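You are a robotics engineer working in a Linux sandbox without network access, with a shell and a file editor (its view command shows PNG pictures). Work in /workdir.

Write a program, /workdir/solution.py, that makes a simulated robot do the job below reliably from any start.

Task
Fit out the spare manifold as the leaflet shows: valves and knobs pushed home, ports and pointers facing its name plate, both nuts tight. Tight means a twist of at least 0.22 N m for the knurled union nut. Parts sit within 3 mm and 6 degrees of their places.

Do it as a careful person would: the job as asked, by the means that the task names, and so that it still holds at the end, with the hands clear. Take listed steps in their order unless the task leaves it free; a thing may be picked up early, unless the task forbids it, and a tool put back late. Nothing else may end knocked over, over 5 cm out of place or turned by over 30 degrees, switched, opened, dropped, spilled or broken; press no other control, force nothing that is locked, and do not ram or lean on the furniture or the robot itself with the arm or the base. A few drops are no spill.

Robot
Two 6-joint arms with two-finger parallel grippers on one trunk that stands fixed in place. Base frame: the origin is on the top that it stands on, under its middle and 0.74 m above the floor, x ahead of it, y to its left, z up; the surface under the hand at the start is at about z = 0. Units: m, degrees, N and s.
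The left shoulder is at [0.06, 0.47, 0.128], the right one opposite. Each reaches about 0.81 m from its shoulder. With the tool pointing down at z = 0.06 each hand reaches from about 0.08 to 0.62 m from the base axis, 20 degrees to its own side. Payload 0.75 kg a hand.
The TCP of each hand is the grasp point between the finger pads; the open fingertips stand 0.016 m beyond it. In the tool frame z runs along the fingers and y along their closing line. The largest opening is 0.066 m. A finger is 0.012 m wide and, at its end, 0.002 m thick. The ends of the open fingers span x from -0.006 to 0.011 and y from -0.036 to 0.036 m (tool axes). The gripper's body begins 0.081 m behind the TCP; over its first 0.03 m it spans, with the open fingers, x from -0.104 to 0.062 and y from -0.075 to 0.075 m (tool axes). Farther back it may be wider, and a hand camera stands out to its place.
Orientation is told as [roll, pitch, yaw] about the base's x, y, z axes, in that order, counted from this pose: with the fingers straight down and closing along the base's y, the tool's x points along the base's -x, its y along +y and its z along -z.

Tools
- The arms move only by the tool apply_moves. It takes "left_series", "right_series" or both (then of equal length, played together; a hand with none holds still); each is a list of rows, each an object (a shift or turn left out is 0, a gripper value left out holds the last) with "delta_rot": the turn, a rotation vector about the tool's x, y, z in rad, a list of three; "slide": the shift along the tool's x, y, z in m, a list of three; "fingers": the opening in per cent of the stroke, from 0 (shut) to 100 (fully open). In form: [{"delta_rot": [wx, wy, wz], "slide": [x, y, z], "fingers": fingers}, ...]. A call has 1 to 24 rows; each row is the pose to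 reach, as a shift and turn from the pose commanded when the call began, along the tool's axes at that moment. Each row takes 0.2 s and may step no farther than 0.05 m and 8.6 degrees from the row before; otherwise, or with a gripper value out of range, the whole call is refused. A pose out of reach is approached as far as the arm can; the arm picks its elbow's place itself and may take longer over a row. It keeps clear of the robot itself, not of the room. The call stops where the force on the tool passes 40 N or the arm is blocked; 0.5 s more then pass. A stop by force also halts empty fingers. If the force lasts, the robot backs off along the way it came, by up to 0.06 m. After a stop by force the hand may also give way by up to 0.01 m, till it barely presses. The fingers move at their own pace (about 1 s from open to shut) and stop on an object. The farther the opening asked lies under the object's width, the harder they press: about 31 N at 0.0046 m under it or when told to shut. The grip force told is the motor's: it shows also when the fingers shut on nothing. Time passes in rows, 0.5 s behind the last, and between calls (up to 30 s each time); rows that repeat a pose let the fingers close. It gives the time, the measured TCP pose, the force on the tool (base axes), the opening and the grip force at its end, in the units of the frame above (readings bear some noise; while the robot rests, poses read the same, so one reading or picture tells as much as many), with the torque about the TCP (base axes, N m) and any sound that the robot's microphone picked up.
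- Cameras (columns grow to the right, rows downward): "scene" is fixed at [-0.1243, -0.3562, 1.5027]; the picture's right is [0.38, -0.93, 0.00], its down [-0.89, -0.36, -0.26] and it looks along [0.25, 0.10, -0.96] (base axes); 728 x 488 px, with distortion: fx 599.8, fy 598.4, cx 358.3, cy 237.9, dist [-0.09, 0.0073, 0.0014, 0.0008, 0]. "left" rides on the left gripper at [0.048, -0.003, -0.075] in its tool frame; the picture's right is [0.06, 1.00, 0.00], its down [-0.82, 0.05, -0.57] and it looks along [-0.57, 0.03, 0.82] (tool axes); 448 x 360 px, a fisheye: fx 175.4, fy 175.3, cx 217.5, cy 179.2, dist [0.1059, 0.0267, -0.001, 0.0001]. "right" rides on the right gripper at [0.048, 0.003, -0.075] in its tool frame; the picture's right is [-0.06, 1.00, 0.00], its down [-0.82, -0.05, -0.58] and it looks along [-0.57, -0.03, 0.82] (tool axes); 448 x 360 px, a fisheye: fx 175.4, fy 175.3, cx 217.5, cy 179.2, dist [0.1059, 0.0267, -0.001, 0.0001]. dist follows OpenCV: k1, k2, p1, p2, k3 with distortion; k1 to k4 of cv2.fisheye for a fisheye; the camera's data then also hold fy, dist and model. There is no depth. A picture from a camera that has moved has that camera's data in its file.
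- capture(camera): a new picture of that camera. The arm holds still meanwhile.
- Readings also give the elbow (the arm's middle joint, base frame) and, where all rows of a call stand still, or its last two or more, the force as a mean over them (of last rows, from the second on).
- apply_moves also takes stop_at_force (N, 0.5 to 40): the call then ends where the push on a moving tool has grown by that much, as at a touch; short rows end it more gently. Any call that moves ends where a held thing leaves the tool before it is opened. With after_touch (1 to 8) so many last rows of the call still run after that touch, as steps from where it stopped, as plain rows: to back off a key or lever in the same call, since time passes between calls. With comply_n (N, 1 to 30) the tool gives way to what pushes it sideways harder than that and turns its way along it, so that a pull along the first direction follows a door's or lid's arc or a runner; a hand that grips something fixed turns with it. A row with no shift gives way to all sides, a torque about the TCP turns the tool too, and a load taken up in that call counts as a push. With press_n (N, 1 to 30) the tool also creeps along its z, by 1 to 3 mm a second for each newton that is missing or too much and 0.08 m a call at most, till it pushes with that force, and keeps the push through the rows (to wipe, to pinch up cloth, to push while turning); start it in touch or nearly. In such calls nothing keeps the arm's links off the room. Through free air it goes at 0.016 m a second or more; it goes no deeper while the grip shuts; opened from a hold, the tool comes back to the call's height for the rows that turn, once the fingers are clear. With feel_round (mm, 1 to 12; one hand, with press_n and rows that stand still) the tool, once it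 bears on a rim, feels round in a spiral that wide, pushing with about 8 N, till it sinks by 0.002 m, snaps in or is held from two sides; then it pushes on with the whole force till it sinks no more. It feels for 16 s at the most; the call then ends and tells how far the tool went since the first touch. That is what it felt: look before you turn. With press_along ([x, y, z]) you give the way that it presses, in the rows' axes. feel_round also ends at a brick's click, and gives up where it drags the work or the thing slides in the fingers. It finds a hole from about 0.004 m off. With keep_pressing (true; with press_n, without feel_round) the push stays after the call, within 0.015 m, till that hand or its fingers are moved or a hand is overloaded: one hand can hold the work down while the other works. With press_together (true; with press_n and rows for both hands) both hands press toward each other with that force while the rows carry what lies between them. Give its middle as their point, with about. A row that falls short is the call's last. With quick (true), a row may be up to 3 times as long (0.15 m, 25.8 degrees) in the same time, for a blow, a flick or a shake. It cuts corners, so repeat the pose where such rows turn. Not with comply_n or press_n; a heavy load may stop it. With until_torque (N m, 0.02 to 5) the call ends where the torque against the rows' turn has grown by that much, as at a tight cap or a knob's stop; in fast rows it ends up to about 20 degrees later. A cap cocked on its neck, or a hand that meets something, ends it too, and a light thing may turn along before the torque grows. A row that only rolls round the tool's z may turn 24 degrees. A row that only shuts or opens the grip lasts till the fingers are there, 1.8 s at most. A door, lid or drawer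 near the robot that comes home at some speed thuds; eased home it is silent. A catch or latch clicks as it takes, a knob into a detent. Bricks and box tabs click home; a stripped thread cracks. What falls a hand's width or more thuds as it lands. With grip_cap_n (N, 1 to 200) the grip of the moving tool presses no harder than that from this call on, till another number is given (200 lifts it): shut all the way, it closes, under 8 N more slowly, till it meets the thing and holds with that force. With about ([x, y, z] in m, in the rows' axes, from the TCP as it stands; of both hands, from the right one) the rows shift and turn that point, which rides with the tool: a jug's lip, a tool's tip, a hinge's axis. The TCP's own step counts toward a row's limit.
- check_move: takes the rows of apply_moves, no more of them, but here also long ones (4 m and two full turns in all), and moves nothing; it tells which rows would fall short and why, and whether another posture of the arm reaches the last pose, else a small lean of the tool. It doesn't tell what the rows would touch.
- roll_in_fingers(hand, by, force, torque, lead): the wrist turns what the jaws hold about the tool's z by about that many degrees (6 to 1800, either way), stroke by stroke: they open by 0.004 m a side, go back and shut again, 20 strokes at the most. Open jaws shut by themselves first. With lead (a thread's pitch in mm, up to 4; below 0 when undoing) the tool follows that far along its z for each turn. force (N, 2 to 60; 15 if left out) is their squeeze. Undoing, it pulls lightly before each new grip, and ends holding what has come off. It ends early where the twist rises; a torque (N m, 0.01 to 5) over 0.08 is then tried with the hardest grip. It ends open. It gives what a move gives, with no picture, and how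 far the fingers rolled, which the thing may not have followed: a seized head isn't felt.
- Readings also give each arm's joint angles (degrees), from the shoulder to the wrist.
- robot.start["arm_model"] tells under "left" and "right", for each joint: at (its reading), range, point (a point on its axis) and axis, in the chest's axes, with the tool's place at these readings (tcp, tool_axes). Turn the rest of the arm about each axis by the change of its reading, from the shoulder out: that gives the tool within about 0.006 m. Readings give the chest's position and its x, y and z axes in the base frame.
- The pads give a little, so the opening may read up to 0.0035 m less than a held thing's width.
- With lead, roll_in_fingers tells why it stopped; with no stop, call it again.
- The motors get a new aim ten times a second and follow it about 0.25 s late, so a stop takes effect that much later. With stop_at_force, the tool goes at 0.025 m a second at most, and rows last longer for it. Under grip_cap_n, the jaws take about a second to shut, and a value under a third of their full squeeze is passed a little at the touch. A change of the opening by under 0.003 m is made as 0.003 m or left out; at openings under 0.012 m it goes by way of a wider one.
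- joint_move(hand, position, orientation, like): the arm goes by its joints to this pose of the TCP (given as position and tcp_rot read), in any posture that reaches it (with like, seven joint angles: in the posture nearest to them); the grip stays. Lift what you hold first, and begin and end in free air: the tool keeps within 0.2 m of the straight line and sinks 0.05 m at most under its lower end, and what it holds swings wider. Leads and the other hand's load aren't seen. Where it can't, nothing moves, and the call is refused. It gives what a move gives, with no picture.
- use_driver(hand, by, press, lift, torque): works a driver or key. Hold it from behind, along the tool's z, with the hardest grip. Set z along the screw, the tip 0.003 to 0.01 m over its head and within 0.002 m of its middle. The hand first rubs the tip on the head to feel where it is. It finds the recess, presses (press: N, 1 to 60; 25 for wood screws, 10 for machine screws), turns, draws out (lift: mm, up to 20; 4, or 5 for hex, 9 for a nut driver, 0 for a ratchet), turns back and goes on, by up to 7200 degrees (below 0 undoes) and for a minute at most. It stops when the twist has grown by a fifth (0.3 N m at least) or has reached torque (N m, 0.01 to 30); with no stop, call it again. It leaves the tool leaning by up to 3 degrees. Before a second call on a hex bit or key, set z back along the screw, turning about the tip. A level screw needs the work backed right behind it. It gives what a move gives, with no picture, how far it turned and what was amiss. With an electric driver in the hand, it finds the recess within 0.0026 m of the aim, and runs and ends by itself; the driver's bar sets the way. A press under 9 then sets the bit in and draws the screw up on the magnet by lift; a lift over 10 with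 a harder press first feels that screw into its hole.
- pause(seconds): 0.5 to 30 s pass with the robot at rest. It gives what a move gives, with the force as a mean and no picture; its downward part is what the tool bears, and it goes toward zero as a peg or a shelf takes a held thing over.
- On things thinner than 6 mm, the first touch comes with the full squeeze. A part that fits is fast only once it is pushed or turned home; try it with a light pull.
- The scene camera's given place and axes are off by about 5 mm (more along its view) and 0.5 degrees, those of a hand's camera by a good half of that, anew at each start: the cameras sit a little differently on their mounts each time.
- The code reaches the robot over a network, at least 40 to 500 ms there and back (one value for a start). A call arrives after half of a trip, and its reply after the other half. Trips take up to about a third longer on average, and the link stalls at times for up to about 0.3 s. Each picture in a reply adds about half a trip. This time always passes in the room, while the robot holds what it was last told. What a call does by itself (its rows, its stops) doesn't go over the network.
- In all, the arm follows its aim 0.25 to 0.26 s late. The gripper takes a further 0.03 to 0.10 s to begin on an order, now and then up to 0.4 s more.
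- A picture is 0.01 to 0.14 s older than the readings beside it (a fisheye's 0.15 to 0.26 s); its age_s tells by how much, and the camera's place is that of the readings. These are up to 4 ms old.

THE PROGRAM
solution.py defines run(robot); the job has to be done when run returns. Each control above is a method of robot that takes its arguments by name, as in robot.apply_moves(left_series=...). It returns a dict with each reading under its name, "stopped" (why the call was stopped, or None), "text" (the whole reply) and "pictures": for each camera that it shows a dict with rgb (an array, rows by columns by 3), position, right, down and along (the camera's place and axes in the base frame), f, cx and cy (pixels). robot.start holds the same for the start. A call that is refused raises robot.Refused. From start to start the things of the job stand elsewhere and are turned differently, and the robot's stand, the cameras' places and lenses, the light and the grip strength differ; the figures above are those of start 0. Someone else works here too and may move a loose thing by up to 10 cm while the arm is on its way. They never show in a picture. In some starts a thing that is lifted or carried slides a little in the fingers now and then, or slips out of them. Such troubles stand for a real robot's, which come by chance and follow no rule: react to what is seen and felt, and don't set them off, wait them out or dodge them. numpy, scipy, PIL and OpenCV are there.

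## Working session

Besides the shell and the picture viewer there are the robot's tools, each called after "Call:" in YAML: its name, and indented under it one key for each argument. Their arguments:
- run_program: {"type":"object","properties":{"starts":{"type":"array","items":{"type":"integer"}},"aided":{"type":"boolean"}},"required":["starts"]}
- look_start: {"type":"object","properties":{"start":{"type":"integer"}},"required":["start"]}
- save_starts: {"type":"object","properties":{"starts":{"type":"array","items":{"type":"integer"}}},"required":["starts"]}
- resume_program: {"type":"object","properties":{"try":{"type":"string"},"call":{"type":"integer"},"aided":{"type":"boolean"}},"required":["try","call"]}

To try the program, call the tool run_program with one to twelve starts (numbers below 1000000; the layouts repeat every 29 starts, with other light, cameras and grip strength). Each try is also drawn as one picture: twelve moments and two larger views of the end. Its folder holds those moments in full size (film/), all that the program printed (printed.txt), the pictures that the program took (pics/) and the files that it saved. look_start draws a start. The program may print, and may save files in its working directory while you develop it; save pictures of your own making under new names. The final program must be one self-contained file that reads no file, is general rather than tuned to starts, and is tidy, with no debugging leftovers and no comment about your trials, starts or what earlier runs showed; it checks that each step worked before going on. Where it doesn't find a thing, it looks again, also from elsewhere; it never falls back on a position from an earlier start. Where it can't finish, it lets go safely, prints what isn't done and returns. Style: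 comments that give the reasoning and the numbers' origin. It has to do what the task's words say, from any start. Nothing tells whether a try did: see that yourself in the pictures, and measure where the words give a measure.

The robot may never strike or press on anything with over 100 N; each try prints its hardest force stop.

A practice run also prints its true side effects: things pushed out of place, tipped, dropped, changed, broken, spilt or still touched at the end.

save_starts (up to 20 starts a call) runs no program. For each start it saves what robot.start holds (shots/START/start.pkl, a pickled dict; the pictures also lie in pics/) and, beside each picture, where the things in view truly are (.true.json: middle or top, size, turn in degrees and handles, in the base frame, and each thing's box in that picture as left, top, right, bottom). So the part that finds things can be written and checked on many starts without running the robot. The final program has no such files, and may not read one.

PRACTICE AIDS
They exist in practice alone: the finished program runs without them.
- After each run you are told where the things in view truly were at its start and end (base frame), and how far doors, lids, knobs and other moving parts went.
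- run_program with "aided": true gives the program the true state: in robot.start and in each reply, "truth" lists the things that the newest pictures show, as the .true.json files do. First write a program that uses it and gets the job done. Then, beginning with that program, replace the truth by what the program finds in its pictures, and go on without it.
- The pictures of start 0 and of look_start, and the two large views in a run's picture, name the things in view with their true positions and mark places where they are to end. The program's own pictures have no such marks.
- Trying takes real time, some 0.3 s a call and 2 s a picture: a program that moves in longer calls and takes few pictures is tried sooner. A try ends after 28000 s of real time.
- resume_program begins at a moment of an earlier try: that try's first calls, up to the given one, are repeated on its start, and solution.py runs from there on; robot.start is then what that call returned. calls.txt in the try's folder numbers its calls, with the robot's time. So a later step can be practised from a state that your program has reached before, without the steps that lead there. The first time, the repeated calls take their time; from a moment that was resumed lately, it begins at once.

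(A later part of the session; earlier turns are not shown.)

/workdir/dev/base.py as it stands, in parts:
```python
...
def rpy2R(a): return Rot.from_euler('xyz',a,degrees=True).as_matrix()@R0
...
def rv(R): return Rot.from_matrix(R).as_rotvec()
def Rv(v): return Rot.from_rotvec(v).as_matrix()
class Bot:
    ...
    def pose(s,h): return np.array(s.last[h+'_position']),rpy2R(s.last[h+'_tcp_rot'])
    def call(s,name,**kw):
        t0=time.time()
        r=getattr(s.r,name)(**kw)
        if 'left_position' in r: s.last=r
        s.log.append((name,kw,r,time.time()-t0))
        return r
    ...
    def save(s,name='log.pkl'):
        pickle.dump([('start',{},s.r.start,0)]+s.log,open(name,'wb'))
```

Call:
run_program:
  starts: [0]

```text
start 0: the program ran to its end; ended at 203 s after 194 calls; force stops 3, the hardest at 47 N; side effects: none; picture: runs/004_start0/film.png
truly, at the start (base frame, m): centring ring middle [0.174, 0.233, 0.006], turned -80.0 degrees; hose nipple middle [0.201, -0.023, 0.01], turned -122.0 degrees; centring ring middle [0.275, 0.083, 0.007], turned 16.0 degrees; blanking plug middle [0.085, 0.103, 0.02], turned -26.0 degrees; manifold y valve middle [0.069, -0.17, 0.015], turned 123.0 degrees; cream stem knob middle [0.124, 0.162, 0.012], turned -118.0 degrees; manifold y valve middle [0.204, -0.577, 0.015], turned -45.0 degrees; cream stem knob middle [0.389, 0.33, 0.012], turned 123.0 degrees; manifold y valve middle [0.207, -0.201, 0.018], turned 165.0 degrees; cream stem knob middle [0.507, 0.038, 0.012], turned 167.0 degrees; manifold y valve middle [0.362, -0.586, 0.015], turned -92.0 degrees; cream stem knob middle [0.172, -0.099, 0.012], turned 115.0 degrees; knurled union nut middle [0.338, -0.183, 0.016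], turned 8.0 degrees; knurled union nut middle [0.44, -0.037, 0.013], turned 34.0 degrees; fittings board middle [0.335, 0.17, 0.015], turned -90.0 degrees; valve board middle [0.335, -0.435, 0.011], turned -90.0 degrees
truly, at the end (base frame, m): hose nipple middle [0.201, -0.023, 0.01], turned -122.0 degrees; centring ring middle [0.275, 0.083, 0.007], turned 16.0 degrees; blanking plug middle [0.085, 0.103, 0.02], turned -26.0 degrees; manifold y valve middle [0.069, -0.17, 0.015], turned 123.0 degrees; cream stem knob middle [0.124, 0.162, 0.012], turned -118.0 degrees; manifold y valve middle [0.204, -0.577, 0.015], turned -45.0 degrees; cream stem knob middle [0.389, 0.33, 0.012], turned 123.0 degrees; manifold y valve middle [0.207, -0.201, 0.018], turned 165.0 degrees; cream stem knob middle [0.507, 0.038, 0.012], turned 167.0 degrees; manifold y valve middle [0.362, -0.586, 0.015], turned -92.0 degrees; cream stem knob middle [0.172, -0.099, 0.012], turned 115.0 degrees; knurled union nut middle [0.338, -0.183, 0.016], turned 8.0 degrees; knurled union nut middle [0.44, -0.037, 0.013], turned 34.0 degrees; valve board middle [0.335, -0.435, 0.011], turned -90.0 degrees; fittings board middle [0.335, 0.17, 0.015], turned -90.0 degrees; leaflet middle [0.603, -0.224, 0.133], turned -88.0 degrees

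man -0.21 0  [0.2857, -0.2101, 0.1087] [-0.1, 0.0, -0.1]
man -0.21 -30  [0.2842, -0.2101, 0.1103] [0.3, -30.7, 0.2]
man -0.12 20  [0.2841, -0.1193, 0.1101] [0.0, 20.6, 0.2]
man -0.12 0  [0.288, -0.1206, 0.1038] [-1.0, -0.4, 0.1]
man -0.12 -30  [0.2839, -0.1222, 0.1102] [-0.1, -30.3, 0.1]
man -0.03 20  [0.2847, -0.0278, 0.1133] [0.5, 20.1, 0.3]
man -0.03 0  [0.2849, -0.0314, 0.1096] [-0.2, -0.3, -0.2]
man -0.03 -30  [0.2846, -0.0299, 0.1116] [-0.1, -30.5, 0.1]
knob -90 0 None  [0.124, 0.156, 0.061] [0.2, -0.3, -90.4]
knob -90 -30 None  [0.1256, 0.18, 0.0598] [0.3, -31.6, -89.7]
knob -30 0 None  [0.1241, 0.1607, 0.0602] [0.1, 0.1, -29.9]
knob -150 0 None  [0.1255, 0.159, 0.0626] [0.5, -0.2, -149.9]
knob -90 25 None  [0.1238, 0.1436, 0.0578] [0.2, 24.6, -89.6]
plug -90 0 None  [0.0835, 0.0999, 0.087] [0.3, -2.2, -90.1]
plug -90 -30 None  [0.0861, 0.1228, 0.0752] [0.0, -31.0, -89.6]
plug -30 0 None  [0.085, 0.1004, 0.0792] [-0.2, 0.1, -29.9]
plug -150 0 None  [0.0847, 0.1017, 0.078] [-0.2, -0.1, -150.6]
plug -90 25 None  [0.0858, 0.0837, 0.0756] [0.0, 24.6, -89.8]
ring -90 0 None  [0.1757, 0.2324, 0.0572] [0.2, -1.8, -89.7]
ring -90 -30 None  [0.175, 0.2519, 0.0515] [0.8, -31.2, -90.5]
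ring -30 0 None  [0.1759, 0.2311, 0.055] [-0.1, 0.0, -29.5]
ring -150 0 None  [0.1747, 0.2297, 0.0581] [1.0, 0.1, -150.6]
ring -90 25 None  [0.1746, 0.2153, 0.0494] [-0.1, 25.2, -90.3]
nip -90 0 None  [0.2013, -0.0265, 0.0732] [0.3, -0.3, -90.0]
nip -90 -30 None  [0.2003, -0.0016, 0.065] [0.1, -30.1, -89.7]
nip -30 0 None  [0.2018, -0.0242, 0.0745] [-0.1, 0.2, -29.8]
nip -110 0 None  [0.2015, -0.0237, 0.0726] [0.0, 0.2, -110.2]
nip -90 25 None  [0.2004, -0.0368, 0.0881] [-0.5, 18.7, -94.9]
nut -90 0 None  [0.2307, -0.0321, 0.0865] [-1.1, 17.2, -93.9]
nut -90 -30 stopped in row 7 (left hand): the force on the tool passed its limit at 47 N (the readings are from after the stop); the commanded pose is now the measured one  [0.3008, -0.0352, 0.0688] [-10.9, -17.8, -100.8]
nut -30 0 None  [0.3819, -0.0346, 0.0806] [-5.4, -3.3, -54.9]
nut -110 0 None  [0.3831, -0.0339, 0.0804] [-5.0, -3.6, -57.3]
nut -90 25 None  [0.3823, -0.0303, 0.0656] [-4.7, -1.8, -57.9]
knob -90 0 None  [0.1718, -0.0989, 0.0735] [0.3, -0.1, -90.0]
knob -90 -30 None  [0.1725, -0.0776, 0.0666] [-0.2, -30.0, -89.7]
knob -30 0 None  [0.1721, -0.0985, 0.0717] [0.0, 0.0, -29.9]
knob -110 0 None  [0.1727, -0.0989, 0.0665] [-0.6, 0.7, -110.2]
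knob -90 25 None  [0.1734, -0.0993, 0.0731] [-0.4, 2.3, -108.4]



..........
```

```bash
cd /workdir/runs/004_start0; head -36 printed.txt | cut -c1-200; cat > /workdir/dev/mont.py <<'E'
import sys,cv2,numpy as np,glob
def mont(ims,cols,out='/tmp/a.png'):
    h=max(i.shape[0] for i in ims); w=max(i.shape[1] for i in ims)
    rows=(len(ims)+cols-1)//cols
    M=np.zeros((rows*h,cols*w,3),np.uint8)
    for k,i in enumerate(ims): M[(k//cols)*h:(k//cols)*h+i.shape[0],(k%cols)*w:(k%cols)*w+i.shape[1]]=i
    cv2.imwrite(out,M)
def crop(f,box=(94,60,354,320),s=2,flip=True,gamma=1):
    im=cv2.imread(f) if isinstance(f,str) else f
    if flip: im=im[::-1,::-1]
    im=im[box[1]:box[3],box[0]:box[2]]
    if gamma!=1: im=(255*(im/255.)**gamma).astype(np.uint8)
    im=cv2.resize(im,None,fx=s,fy=s,interpolation=cv2.INTER_CUBIC)
    if isinstance(f,str): cv2.putText(im,f.split('/')[-1][:-4],(3,14),0,0.5,(0,0,255),1)
    return im
E
python3 -c "
import sys; sys.path.insert(0,'/workdir/dev')
from mont import *
F=sorted(glob.glob('pics/*_right.png'))[1:]
mont([crop(f,(120,0,340,220),2.3,gamma=0.7) for f in F[:6]],3)
mont([crop(f,(130,130,330,360),1.8,gamma=0.5) for f in F[6:14]],4,'/tmp/b.png')
"
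```

```text
leaf  [0.5219, -0.0476, 0.0851] [0.7, -25.3, -0.2]
leaf  [0.5215, -0.1494, 0.0855] [0.4, -25.0, -0.1]
leaf  [0.5213, -0.2502, 0.0844] [0.1, -25.1, 0.0]
leaf  [0.521, -0.3514, 0.0853] [-0.1, -25.5, -0.1]
leaf  [0.5813, -0.2496, 0.1803] [-0.1, -25.1, -0.1]
leaf  [0.5806, -0.1495, 0.1805] [-0.2, -25.0, 0.2]
valve 0 0  [0.362, -0.5873, 0.0615] [0.4, -0.2, -0.2]
valve 0 30  [0.3873, -0.5868, 0.0607] [-0.5, 30.0, -0.3]
valve -60 0  [0.3613, -0.5859, 0.0638] [0.4, -0.4, -60.0]
valve -60 30  [0.3768, -0.6074, 0.059] [0.3, 29.8, -59.9]
valve 60 0  [0.3638, -0.5863, 0.0676] [-1.1, -0.3, 60.1]
valve 60 30  [0.3762, -0.5672, 0.0582] [-0.3, 30.1, 59.6]
valve 120 0  [0.3658, -0.5878, 0.0716] [-0.6, 1.2, 120.3]
valve 120 30  [0.353, -0.566, 0.063] [-1.5, 31.0, 118.9]
man -0.27 20  [0.2876, -0.2682, 0.1119] [0.1, 19.5, -0.1]
man -0.27 0  [0.2846, -0.2696, 0.1097] [0.0, -0.4, 0.2]
man -0.27 -30  [0.2847, -0.2705, 0.1108] [-0.4, -30.5, 0.2]
man -0.21 20  [0.2849, -0.2097, 0.1106] [0.0, 20.2, 0.1]
man -0.21 0  [0.2857, -0.2101, 0.1087] [-0.1, 0.0, -0.1]
man -0.21 -30  [0.2842, -0.2101, 0.1103] [0.3, -30.7, 0.2]
man -0.12 20  [0.2841, -0.1193, 0.1101] [0.0, 20.6, 0.2]
man -0.12 0  [0.288, -0.1206, 0.1038] [-1.0, -0.4, 0.1]
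man -0.12 -30  [0.2839, -0.1222, 0.1102] [-0.1, -30.3, 0.1]
man -0.03 20  [0.2847, -0.0278, 0.1133] [0.5, 20.1, 0.3]
man -0.03 0  [0.2849, -0.0314, 0.1096] [-0.2, -0.3, -0.2]
man -0.03 -30  [0.2846, -0.0299, 0.1116] [-0.1, -30.5, 0.1]
knob -90 0 None  [0.124, 0.156, 0.061] [0.2, -0.3, -90.4]
knob -90 -30 None  [0.1256, 0.18, 0.0598] [0.3, -31.6, -89.7]
knob -30 0 None  [0.1241, 0.1607, 0.0602] [0.1, 0.1, -29.9]
knob -150 0 None  [0.1255, 0.159, 0.0626] [0.5, -0.2, -149.9]
knob -90 25 None  [0.1238, 0.1436, 0.0578] [0.2, 24.6, -89.6]
plug -90 0 None  [0.0835, 0.0999, 0.087] [0.3, -2.2, -90.1]
plug -90 -30 None  [0.0861, 0.1228, 0.0752] [0.0, -31.0, -89.6]
plug -30 0 None  [0.085, 0.1004, 0.0792] [-0.2, 0.1, -29.9]
plug -150 0 None  [0.0847, 0.1017, 0.078] [-0.2, -0.1, -150.6]
plug -90 25 None  [0.0858, 0.0837, 0.0756] [0.0, 24.6, -89.8]
```

View /tmp/a.png

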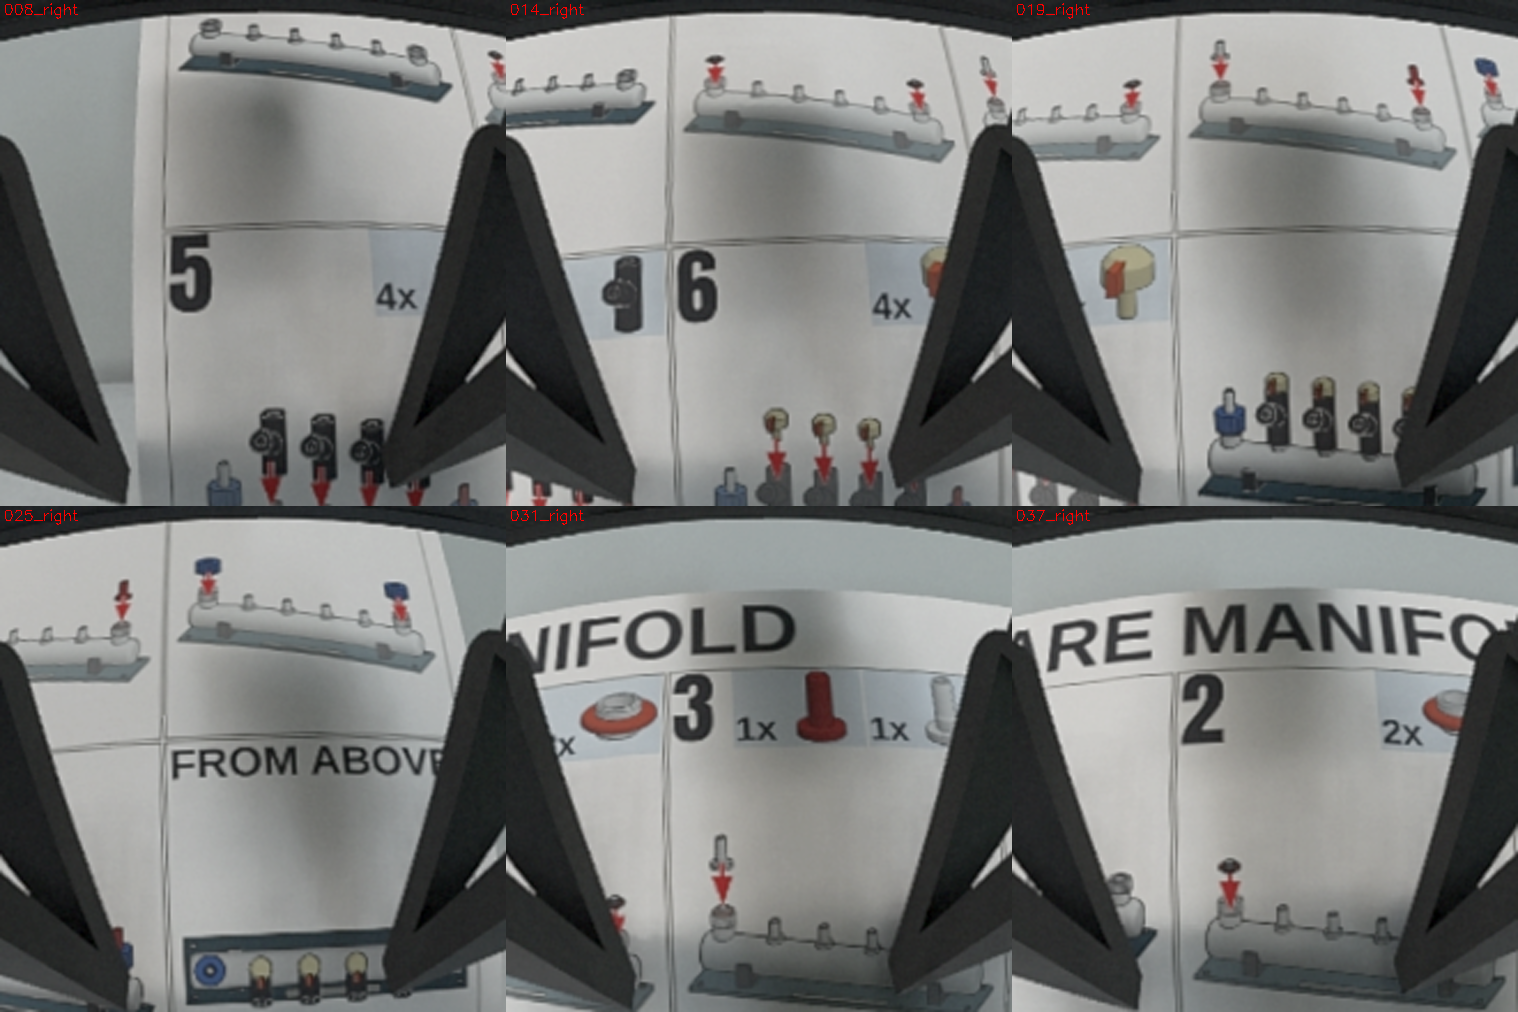

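View /tmp/b.png

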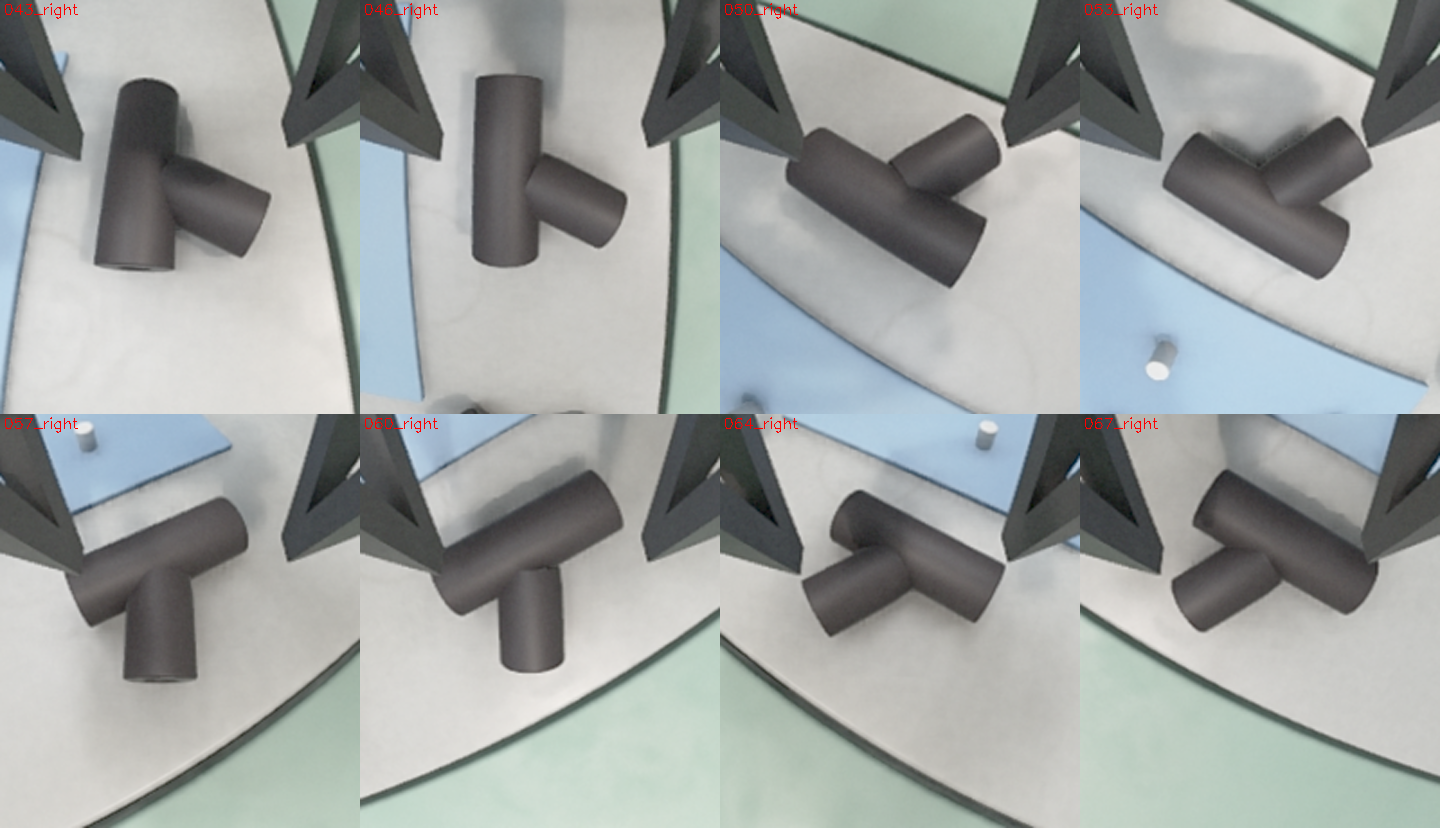

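```bash
cd /workdir/runs/004_start0; python3 -c "
import sys; sys.path.insert(0,'/workdir/dev')
from mont import *
F=sorted(glob.glob('pics/*_right.png'))[1:]
mont([crop(f,(110,130,350,360),2.1,gamma=0.8) for f in [F[14],F[15],F[16],F[17],F[18],F[19]]],3)
F=sorted(glob.glob('pics/*_left.png'))[1:]
mont([crop(f,(170,170,290,300),2.5,gamma=0.8) for f in F[:20]+F[25:]],5,'/tmp/b.png')
"
```

```text
(no output)
```

View /tmp/a.png

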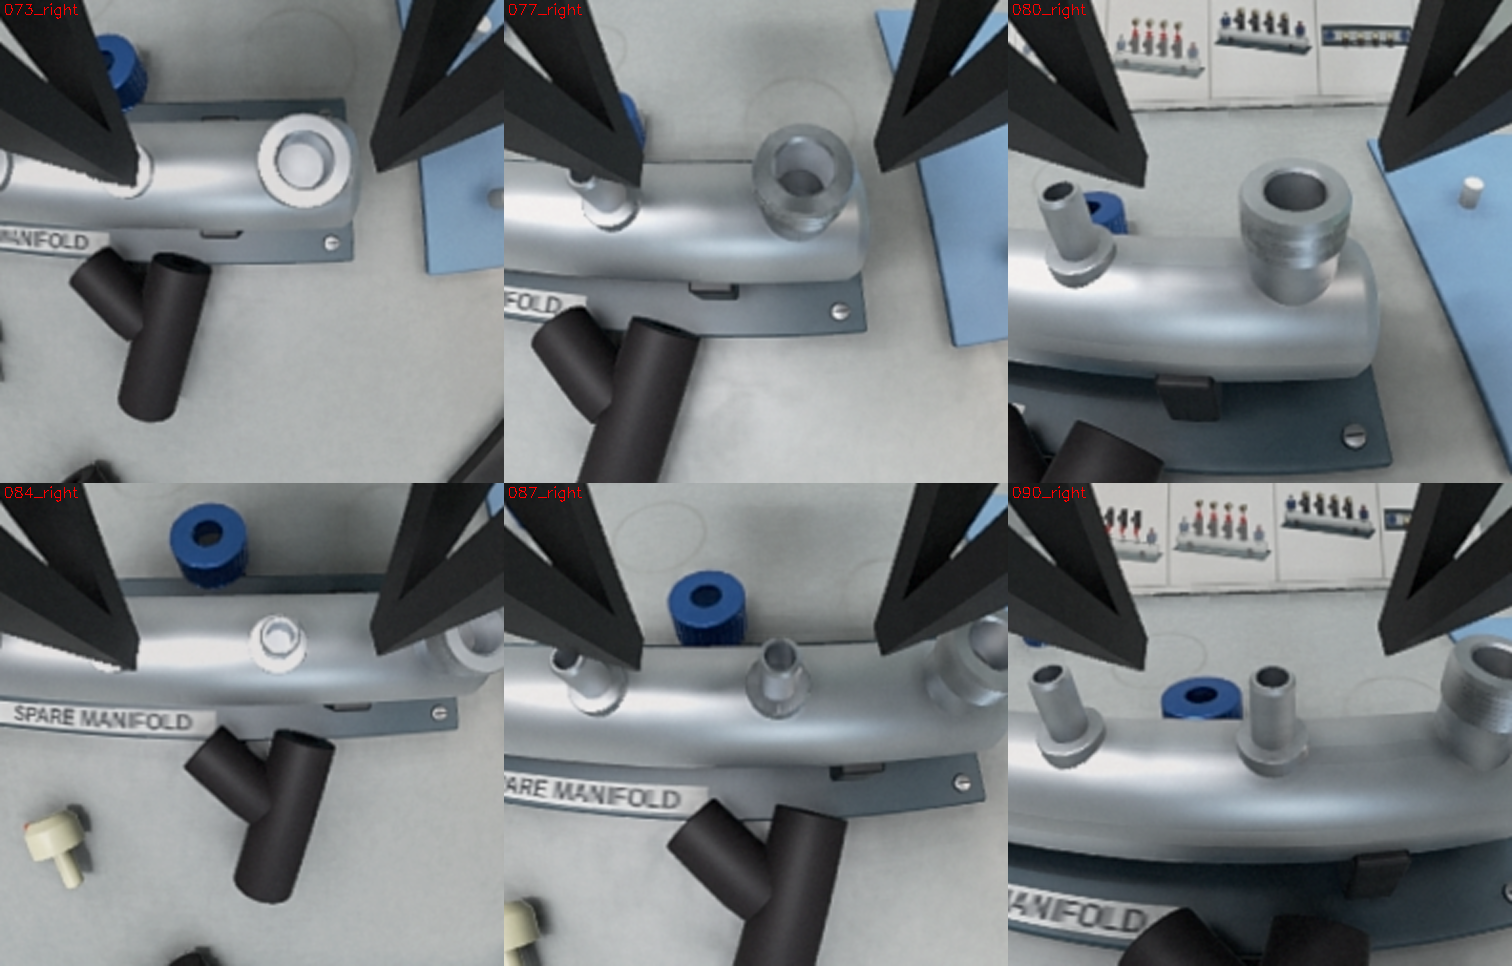

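View /tmp/b.png

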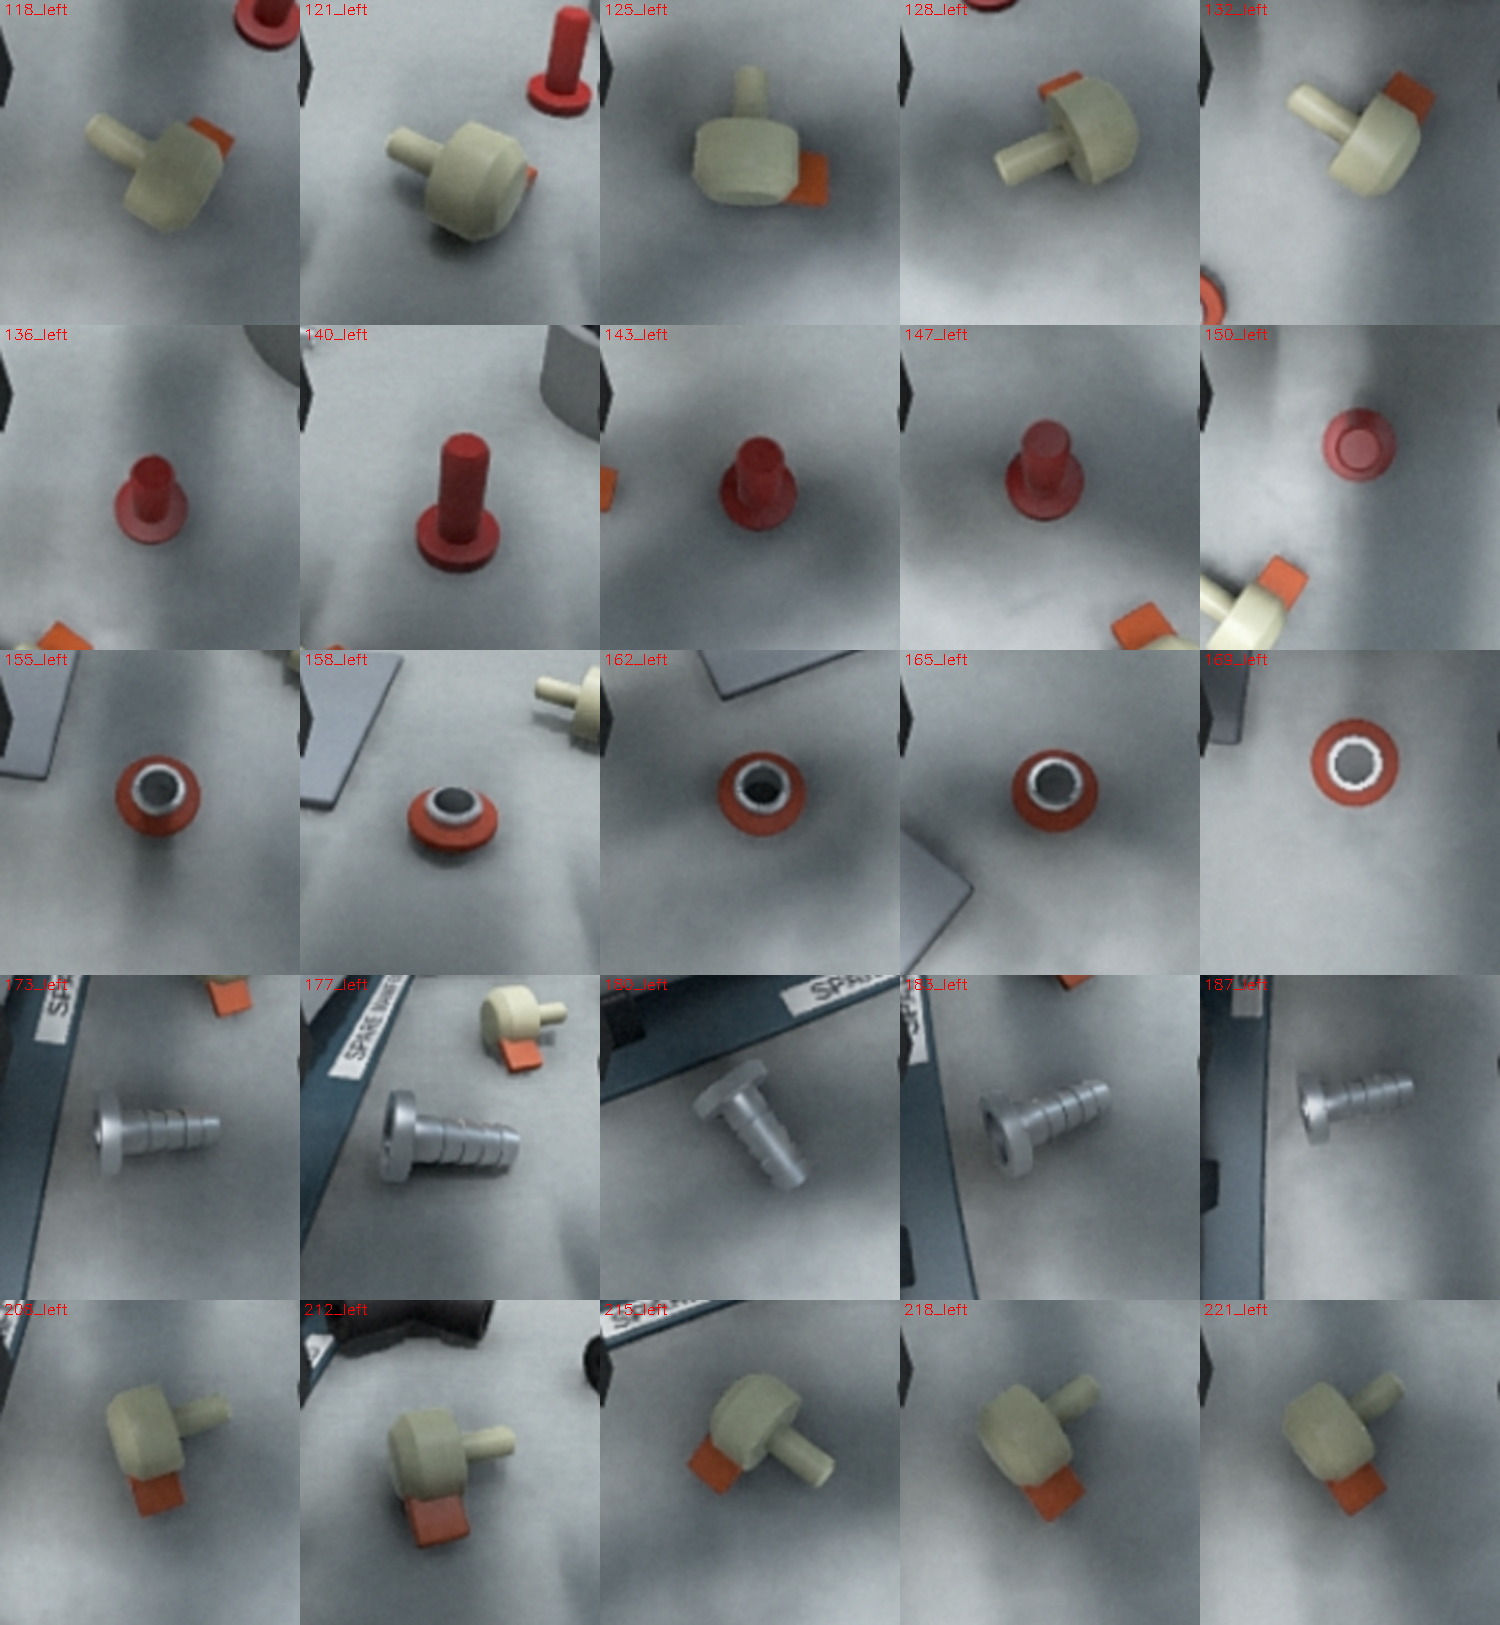

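```bash
cd /workdir; cat > dev/kin.py <<'E'
import numpy as np
from scipy.spatial.transform import Rotation as Rot
def Rx(a): c,s=np.cos(a),np.sin(a); return np.array([[1,0,0],[0,c,-s],[0,s,c]])
def Ry(a): c,s=np.cos(a),np.sin(a); return np.array([[c,0,s],[0,1,0],[-s,0,c]])
def Rz(a): c,s=np.cos(a),np.sin(a); return np.array([[c,-s,0],[s,c,0],[0,0,1]])
SH={'left':np.array([0.06,0.47,0.1281]),'right':np.array([0.06,-0.47,0.1281])}
UA=(0.05955,0.3); FA=0.3; HA=0.1997
def qread(r,h):
    q=np.radians(np.array(r[h+'_joint angles'])[[0,1,3,4,5,6]]); s=1 if h=='right' else -1
    return q*[s,1,1,s,1,s]
def fk(h,q):
    R=Rz(q[0])@Ry(q[1]); p=SH[h]+R@[UA[0],0,UA[1]]
    R=R@Ry(q[2]-np.pi/2); p=p+R@[FA,0,0]
    R=R@Rx(q[3])@Ry(q[4])@Rx(q[5]); p=p+R@[HA,0,0]
    return p,R@Ry(np.pi/2)
def ik(h,p,R,ref=None):
    w=p-HA*R[:,2]-SH[h]; a=np.arctan2(w[1],w[0]); r=np.hypot(w[0],w[1]); L=np.hypot(*UA); d=np.hypot(r,w[2])
    c=(L*L+d*d-FA*FA)/(2*L*d)
    if abs(c)>1: return None
    el=np.arctan2(w[2],r)+np.arccos(c); b=np.arctan2(UA[1],UA[0])-el
    pit=-np.arctan2(w[2]-L*np.sin(el),r-L*np.cos(el))
    M=(Rz(a)@Ry(pit)).T@R@Ry(-np.pi/2)
    e=np.arccos(np.clip(M[0,0],-1,1)); dd=np.arctan2(M[1,0],-M[2,0]); f=np.arctan2(M[0,1],M[0,2])
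    return np.array([a,b,pit-b+np.pi/2,dd,e,f])
E
python3 - <<'E'
import sys,pickle; sys.path.insert(0,'dev')
from kin import *; from base import *
np.set_printoptions(precision=3,suppress=True)
for i in (0,1,2,3,7):
    d=pickle.load(open(f'shots/{i}/start.pkl','rb'))
    for h in ('left','right'):
        m=d['arm_model'][h]; P=np.array(m['point']); 
        q=qread({h+'_joint angles':m['at']},h); p,R=fk(h,q)
        pc=d['pictures'][h]; Rc=np.array([pc['right'],pc['down'],pc['along']]).T
        print(i,h,P[1],d['chest position'],(p-np.array(m['tcp'])-[0,0,0.1281])*1000,R.T@(pc['position']-p)*1000,np.degrees(rv(R.T@Rc)),pc['f'],pc['cx'],pc['cy'],pc['dist'][:2],pc['rgb'].shape)
L=pickle.load(open('runs/004_start0/log.pkl','rb'))
e=[]
for n,k,r,t in L:
    if 'left_position' in r:
        for h in ('left','right'):
            q=ik(h,np.array(r[h+'_position']),rpy2R(r[h+'_tcp_rot']))
            if q is not None: e.append(np.degrees(q-qread(r,h)))
e=np.array(e); print(np.median(e,0),np.median(abs(e),0))
for n,k,r,t in L:
    if r.get('stopped') or len(r['text'])>1100: print([l for l in r['text'].split('\n') if not any(s in l for s in('_position','_rot','_force','_torque','_width','angles','elbow','chest'))])
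E
```

```text
0 left [0.06 0.47 0.  ] [-0.0, -0.0, 0.1281] [-0.083 -0.034  0.022] [ 48.201  -3.128 -74.807] [-28.199 -26.452  83.6  ] 175.4 217.5 179.2 [0.106 0.027] (360, 448, 3)
0 right [ 0.06 -0.47  0.  ] [-0.0, -0.0, 0.1281] [-0.102 -0.015 -0.023] [ 47.61    2.545 -74.684] [-26.994 -28.573  90.244] 175.4 217.5 179.2 [0.106 0.027] (360, 448, 3)
1 left [0.06 0.47 0.  ] [-0.0, 0.0001, 0.128] [-0.019  0.034  0.037] [ 47.833  -2.7   -74.758] [-28.187 -26.658  83.531] 175.4 217.5 179.2 [0.106 0.027] (360, 448, 3)
1 right [ 0.06 -0.47  0.  ] [-0.0, 0.0001, 0.128] [-0.034 -0.048  0.072] [ 47.925   2.999 -74.638] [-27.005 -28.781  90.184] 175.4 217.5 179.2 [0.106 0.027] (360, 448, 3)
2 left [0.06 0.47 0.  ] [0.0002, 0.0001, 0.1281] [-0.056  0.01   0.086] [ 47.332  -3.063 -74.923] [-28.05  -26.587  83.49 ] 175.4 217.5 179.2 [0.106 0.027] (360, 448, 3)
2 right [ 0.06 -0.47  0.  ] [0.0002, 0.0001, 0.1281] [-0.058 -0.03   0.065] [ 47.221   3.365 -74.789] [-26.84  -28.71   90.171] 175.4 217.5 179.2 [0.106 0.027] (360, 448, 3)
3 left [0.06 0.47 0.  ] [0.0, -0.0, 0.128] [-0.08   0.032 -0.   ] [ 47.66   -2.36  -75.022] [-28.12  -26.426  83.575] 175.4 217.5 179.2 [0.106 0.027] (360, 448, 3)
3 right [ 0.06 -0.47  0.  ] [0.0, -0.0, 0.128] [-0.088  0.034 -0.009] [ 47.668   3.283 -74.781] [-26.89  -28.509  90.264] 175.4 217.5 179.2 [0.106 0.027] (360, 448, 3)
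7 left [0.06 0.47 0.  ] [0.0, 0.0001, 0.128] [-0.112  0.043  0.05 ] [ 47.589  -2.804 -74.797] [-28.128 -26.381  83.523] 175.4 217.5 179.2 [0.106 0.027] (360, 448, 3)
7 right [ 0.06 -0.47  0.  ] [0.0, 0.0001, 0.128] [-0.074 -0.034  0.023] [ 47.65    3.062 -75.014] [-26.893 -28.503  90.203] 175.4 217.5 179.2 [0.106 0.027] (360, 448, 3)
[-0.006 -0.002  0.016  0.011 -0.048  0.014] [0.032 0.029 0.035 0.04  0.051 0.066]
['t: 177.3', "left joints allow a turn about the tool's z of: [150.0, -190.0]", 'stops so far: 1, the hardest at 42 N', 'stopped in row 4 (left hand): the force on the tool passed its limit at 42 N (the readings are from after the stop); the commanded pose is now the measured one']
['t: 179.3', "left joints allow a turn about the tool's z of: [130.0, -220.0]", 'stops so far: 2, the hardest at 47 N', 'stopped in row 7 (left hand): the force on the tool passed its limit at 47 N (the readings are from after the stop); the commanded pose is now the measured one']
['t: 180.7', "left joints allow a turn about the tool's z of: [140.0, -200.0]", 'stops so far: 3, the hardest at 47 N', 'stopped in row 4 (left hand): the force on the tool passed its limit at 40 N (the readings are from after the stop); the commanded pose is now the measured one']
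```

```bash
cd /workdir; cat dev/base.py dev/kin.py > solution.py; cat >> solution.py <<'E'
class B2(Bot):
    def __init__(s,r):
        Bot.__init__(s,r); s.cmd={h:s.pose(h) for h in SH}; s.cl=[]
    def qgo(s,h,q,hold=0,fingers=None):
        p0,Rm=s.cmd[h]; q0=ik(h,p0,Rm); p1,R1=fk(h,q)
        n=int(max(1,np.ceil(np.linalg.norm(p1-p0)/0.035),np.ceil(np.degrees(np.abs(q-q0).sum()/2+np.linalg.norm(rv(Rm.T@R1)))/14),np.ceil(np.degrees(np.linalg.norm(rv(Rm.T@R1)))/7)))
        if n>22:
            s.qgo(h,(q+q0)/2); return s.qgo(h,q,hold)
        rows=[]
        for i in list(range(n))+[n-1]*hold:
            p,R=fk(h,q0+(q-q0)*(i+1)/n); rows.append(dict(slide=list(Rm.T@(p-p0)),delta_rot=list(rv(Rm.T@R))))
            if fingers is not None: rows[-1]['fingers']=fingers
        r=s.call('apply_moves',**{h+'_series':rows}); s.cmd[h]=(p1,R1)
        if r['stopped']: print(r['stopped']); s.cmd[h]=s.pose(h)
        s.cl.append((len(s.log),h,q,r)); return r
def run(robot):
    b=B2(robot); rng=np.random.default_rng(1)
    park={'left':ik('left',np.array([0.3,0.45,0.3]),rpy2R([0,0,-30])),'right':ik('right',np.array([0.3,-0.5,0.3]),rpy2R([0,0,30]))}
    for h in SH: b.qgo(h,park[h])
    b.call('capture',camera='scene')
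    for h,sg in (('right',-1),('left',1)):
        q=ik(h,np.array([0.285,0.12*sg,0.2]),rpy2R([0,0,-sg*30]))
        b.qgo(h,q)
        if h=='right':
            for k in [0.1]*2+[-0.2]*14+[0.2]*14+[-1.5,0,1.5,0,-0.7,-0.7,-0.1,-0.1]:
                q=q+np.radians(k); b.qgo(h,q)
        k=0
        while k<14:
            yaw=rng.uniform(-70,70)-sg*45; R=rpy2R([0,0,yaw])@Rv([rng.uniform(-.3,.3),rng.uniform(-0.6,0.5),0])
            p=np.array([0.285,sg*rng.uniform(-0.06,0.25) if h=='right' else rng.uniform(-0.03,0.15),0.08])-R[:,2]*rng.uniform(0.08,0.14)
            q=ik(h,p,R)
            if q is None or abs(q[3])>1.3 or q[4]>2.1 or abs(q[5])>2.6 or q[2]<0.2 or p[2]<0.16: continue
            b.qgo(h,q,1); b.call('capture',camera=h); k+=1
        b.qgo(h,park[h])
        for f in (100,75,50,25,0):
            b.qgo(h,park[h],4,f); b.call('capture',camera=h)
    b.save(); pickle.dump(b.cl,open('cl.pkl','wb'))
E
```

```text
(no output)
```

Call:
run_program:
  starts: [0,1,3]

```text
start 0: the program ran to its end; ended at 145 s after 121 calls; force stops 0; side effects: none; picture: runs/005_start0/film.png
truly, at the start (base frame, m): centring ring middle [0.174, 0.233, 0.006], turned -80.0 degrees; hose nipple middle [0.201, -0.023, 0.01], turned -122.0 degrees; centring ring middle [0.275, 0.083, 0.007], turned 16.0 degrees; blanking plug middle [0.085, 0.103, 0.02], turned -26.0 degrees; manifold y valve middle [0.069, -0.17, 0.015], turned 123.0 degrees; cream stem knob middle [0.124, 0.162, 0.012], turned -118.0 degrees; manifold y valve middle [0.204, -0.577, 0.015], turned -45.0 degrees; cream stem knob middle [0.389, 0.33, 0.012], turned 123.0 degrees; manifold y valve middle [0.207, -0.201, 0.018], turned 165.0 degrees; cream stem knob middle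 [0.507, 0.038, 0.012], turned 167.0 degrees; manifold y valve middle [0.362, -0.586, 0.015], turned -92.0 degrees; cream stem knob middle [0.172, -0.099, 0.012], turned 115.0 degrees; knurled union nut middle [0.338, -0.183, 0.016], turned 8.0 degrees; knurled union nut middle [0.44, -0.037, 0.013], turned 34.0 degrees; fittings board middle [0.335, 0.17, 0.015], turned -90.0 degrees; valve board middle [0.335, -0.435, 0.011], turned -90.0 degrees
truly, at the end (base frame, m): centring ring middle [0.174, 0.233, 0.006], turned -80.0 degrees; hose nipple middle [0.201, -0.023, 0.01], turned -122.0 degrees; centring ring middle [0.275, 0.083, 0.007], turned 16.0 degrees; blanking plug middle [0.085, 0.103, 0.02], turned -26.0 degrees; manifold y valve middle [0.069, -0.17, 0.015], turned 123.0 degrees; cream stem knob middle [0.124, 0.162, 0.012], turned -118.0 degrees; manifold y valve middle [0.204, -0.577, 0.015], turned -45.0 degrees; cream stem knob middle [0.389, 0.33, 0.012], turned 123.0 degrees; manifold y valve middle [0.207, -0.201, 0.018], turned 165.0 degrees; cream stem knob middle [0.507, 0.038, 0.012], turned 167.0 degrees; manifold y valve middle [0.362, -0.586, 0.015], turned -92.0 degrees; cream stem knob middle [0.172, -0.099, 0.012], turned 115.0 degrees; knurled union nut middle [0.338, -0.183, 0.016], turned 8.0 degrees; knurled union nut middle [0.44, -0.037, 0.013], turned 34.0 degrees; black thumb nut middle [0.285, 0.494, 0.124], turned -90.0 degrees; black thumb nut middle [0.285, 0.406, 0.124], turned -90.0 degrees

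start 1: the program ran to its end; ended at 142 s after 121 calls; force stops 0; side effects: none; picture: runs/005_start1/film.png
truly, at the start (base frame, m): centring ring middle [0.446, 0.125, 0.006], turned -123.0 degrees; hose nipple middle [0.441, 0.386, 0.02], turned -38.0 degrees; centring ring middle [0.064, 0.143, 0.006], turned 67.0 degrees; blanking plug middle [0.432, 0.041, 0.02], turned -124.0 degrees; manifold y valve middle [0.389, -0.082, 0.015], turned 146.0 degrees; cream stem knob middle [0.205, 0.059, 0.012], turned 136.0 degrees; manifold y valve middle [0.354, -0.39, 0.021], turned 106.0 degrees; cream stem knob middle [0.229, 0.202, 0.013], turned 89.0 degrees; manifold y valve middle [0.226, -0.063, 0.018], turned 167.0 degrees; cream stem knob middle [0.303, 0.257, 0.019], turned -29.0 degrees; manifold y valve middle [0.339, -0.248, 0.021], turned 0.0 degrees; cream stem knob middle [0.192, 0.314, 0.012], turned 177.0 degrees; knurled union nut middle [0.081, 0.287, 0.013], turned 98.0 degrees; knurled union nut middle [0.376, 0.112, 0.013], turned 132.0 degrees; fittings board middle [0.335, 0.27, 0.015], turned -90.0 degrees; new cartridge middle [0.275, 0.4, 0.028], turned -90.0 degrees
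truly, at the end (base frame, m): centring ring middle [0.446, 0.125, 0.006], turned -123.0 degrees; hose nipple middle [0.441, 0.386, 0.02], turned -38.0 degrees; centring ring middle [0.064, 0.143, 0.006], turned 67.0 degrees; blanking plug middle [0.432, 0.041, 0.02], turned -124.0 degrees; manifold y valve middle [0.389, -0.082, 0.015], turned 146.0 degrees; cream stem knob middle [0.205, 0.059, 0.012], turned 136.0 degrees; manifold y valve middle [0.354, -0.39, 0.021], turned 106.0 degrees; cream stem knob middle [0.229, 0.202, 0.013], turned 89.0 degrees; manifold y valve middle [0.226, -0.063, 0.018], turned 167.0 degrees; cream stem knob middle [0.303, 0.257, 0.019], turned -29.0 degrees; manifold y valve middle [0.339, -0.248, 0.021], turned 0.0 degrees; cream stem knob middle [0.192, 0.314, 0.012], turned 177.0 degrees; knurled union nut middle [0.081, 0.287, 0.013], turned 98.0 degrees; knurled union nut middle [0.376, 0.112, 0.013], turned 132.0 degrees; black thumb nut middle [0.285, 0.506, 0.124], turned -90.0 degrees; red clamp bar middle [0.285, 0.55, 0.109], turned -90.0 degrees

start 3: the program ran to its end; ended at 180 s after 121 calls; force stops 0; side effects: none; picture: runs/005_start3/film.png
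truly, at the start (base frame, m): centring ring middle [0.402, 0.186, 0.006], turned 111.0 degrees; hose nipple middle [0.456, -0.064, 0.02], turned -111.0 degrees; centring ring middle [0.464, 0.219, 0.006], turned -112.0 degrees; blanking plug middle [0.078, 0.091, 0.02], turned -159.0 degrees; manifold y valve middle [0.477, -0.388, 0.015], turned 64.0 degrees; cream stem knob middle [0.412, -0.078, 0.012], turned 6.0 degrees; manifold y valve middle [0.148, -0.225, 0.015], turned 108.0 degrees; cream stem knob middle [0.18, -0.033, 0.012], turned 53.0 degrees; manifold y valve middle [0.156, -0.596, 0.015], turned -74.0 degrees; cream stem knob middle [0.223, 0.087, 0.018], turned 170.0 degrees; manifold y valve middle [0.395, -0.259, 0.015], turned 91.0 degrees; cream stem knob middle [0.306, 0.091, 0.018], turned -134.0 degrees; knurled union nut middle [0.387, -0.012, 0.016], turned -95.0 degrees; knurled union nut middle [0.438, -0.178, 0.013], turned -52.0 degrees; black thumb nut middle [0.285, 0.306, 0.124], turned -90.0 degrees; new cartridge middle [0.275, 0.2, 0.028], turned -90.0 degrees
truly, at the end (base frame, m): centring ring middle [0.402, 0.186, 0.006], turned 111.0 degrees; hose nipple middle [0.456, -0.064, 0.02], turned -111.0 degrees; centring ring middle [0.464, 0.219, 0.006], turned -112.0 degrees; blanking plug middle [0.078, 0.091, 0.02], turned -159.0 degrees; manifold y valve middle [0.477, -0.388, 0.015], turned 64.0 degrees; cream stem knob middle [0.412, -0.078, 0.012], turned 6.0 degrees; manifold y valve middle [0.148, -0.225, 0.015], turned 108.0 degrees; cream stem knob middle [0.18, -0.033, 0.012], turned 53.0 degrees; manifold y valve middle [0.156, -0.596, 0.015], turned -74.0 degrees; cream stem knob middle [0.223, 0.087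, 0.018], turned 170.0 degrees; manifold y valve middle [0.395, -0.259, 0.015], turned 91.0 degrees; cream stem knob middle [0.306, 0.091, 0.018], turned -134.0 degrees; knurled union nut middle [0.387, -0.012, 0.016], turned -95.0 degrees; knurled union nut middle [0.438, -0.178, 0.013], turned -52.0 degrees; black thumb nut middle [0.285, 0.394, 0.124], turned -90.0 degrees; red clamp bar middle [0.285, 0.35, 0.109], turned -90.0 degrees
```

```bash
cd /workdir; ls -la --time-style=full-iso runs/*/printed.txt runs/*/solution.py
```

```text
-rw-r--r-- 1 agent agent 7998 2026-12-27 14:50:58.265860872 +0000 runs/003_start0/printed.txt
-rw-r--r-- 1 agent agent 2152 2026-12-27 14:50:43.405850419 +0000 runs/003_start0/solution.py
-rw-r--r-- 1 agent agent 3493 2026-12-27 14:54:50.629431117 +0000 runs/004_start0/printed.txt
-rw-r--r-- 1 agent agent 3264 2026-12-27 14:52:05.696055960 +0000 runs/004_start0/solution.py
-rw-r--r-- 1 agent agent    0 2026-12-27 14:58:24.046466136 +0000 runs/005_start0/printed.txt
-rw-r--r-- 1 agent agent 4746 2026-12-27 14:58:23.772960388 +0000 runs/005_start0/solution.py
-rw-r--r-- 1 agent agent    0 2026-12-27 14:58:25.379578282 +0000 runs/005_start1/printed.txt
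-rw-r--r-- 1 agent agent 4746 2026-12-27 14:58:25.106540465 +0000 runs/005_start1/solution.py
-rw-r--r-- 1 agent agent    0 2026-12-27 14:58:23.795491102 +0000 runs/005_start3/printed.txt
-rw-r--r-- 1 agent agent 4746 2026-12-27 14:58:23.513668012 +0000 runs/005_start3/solution.py
```

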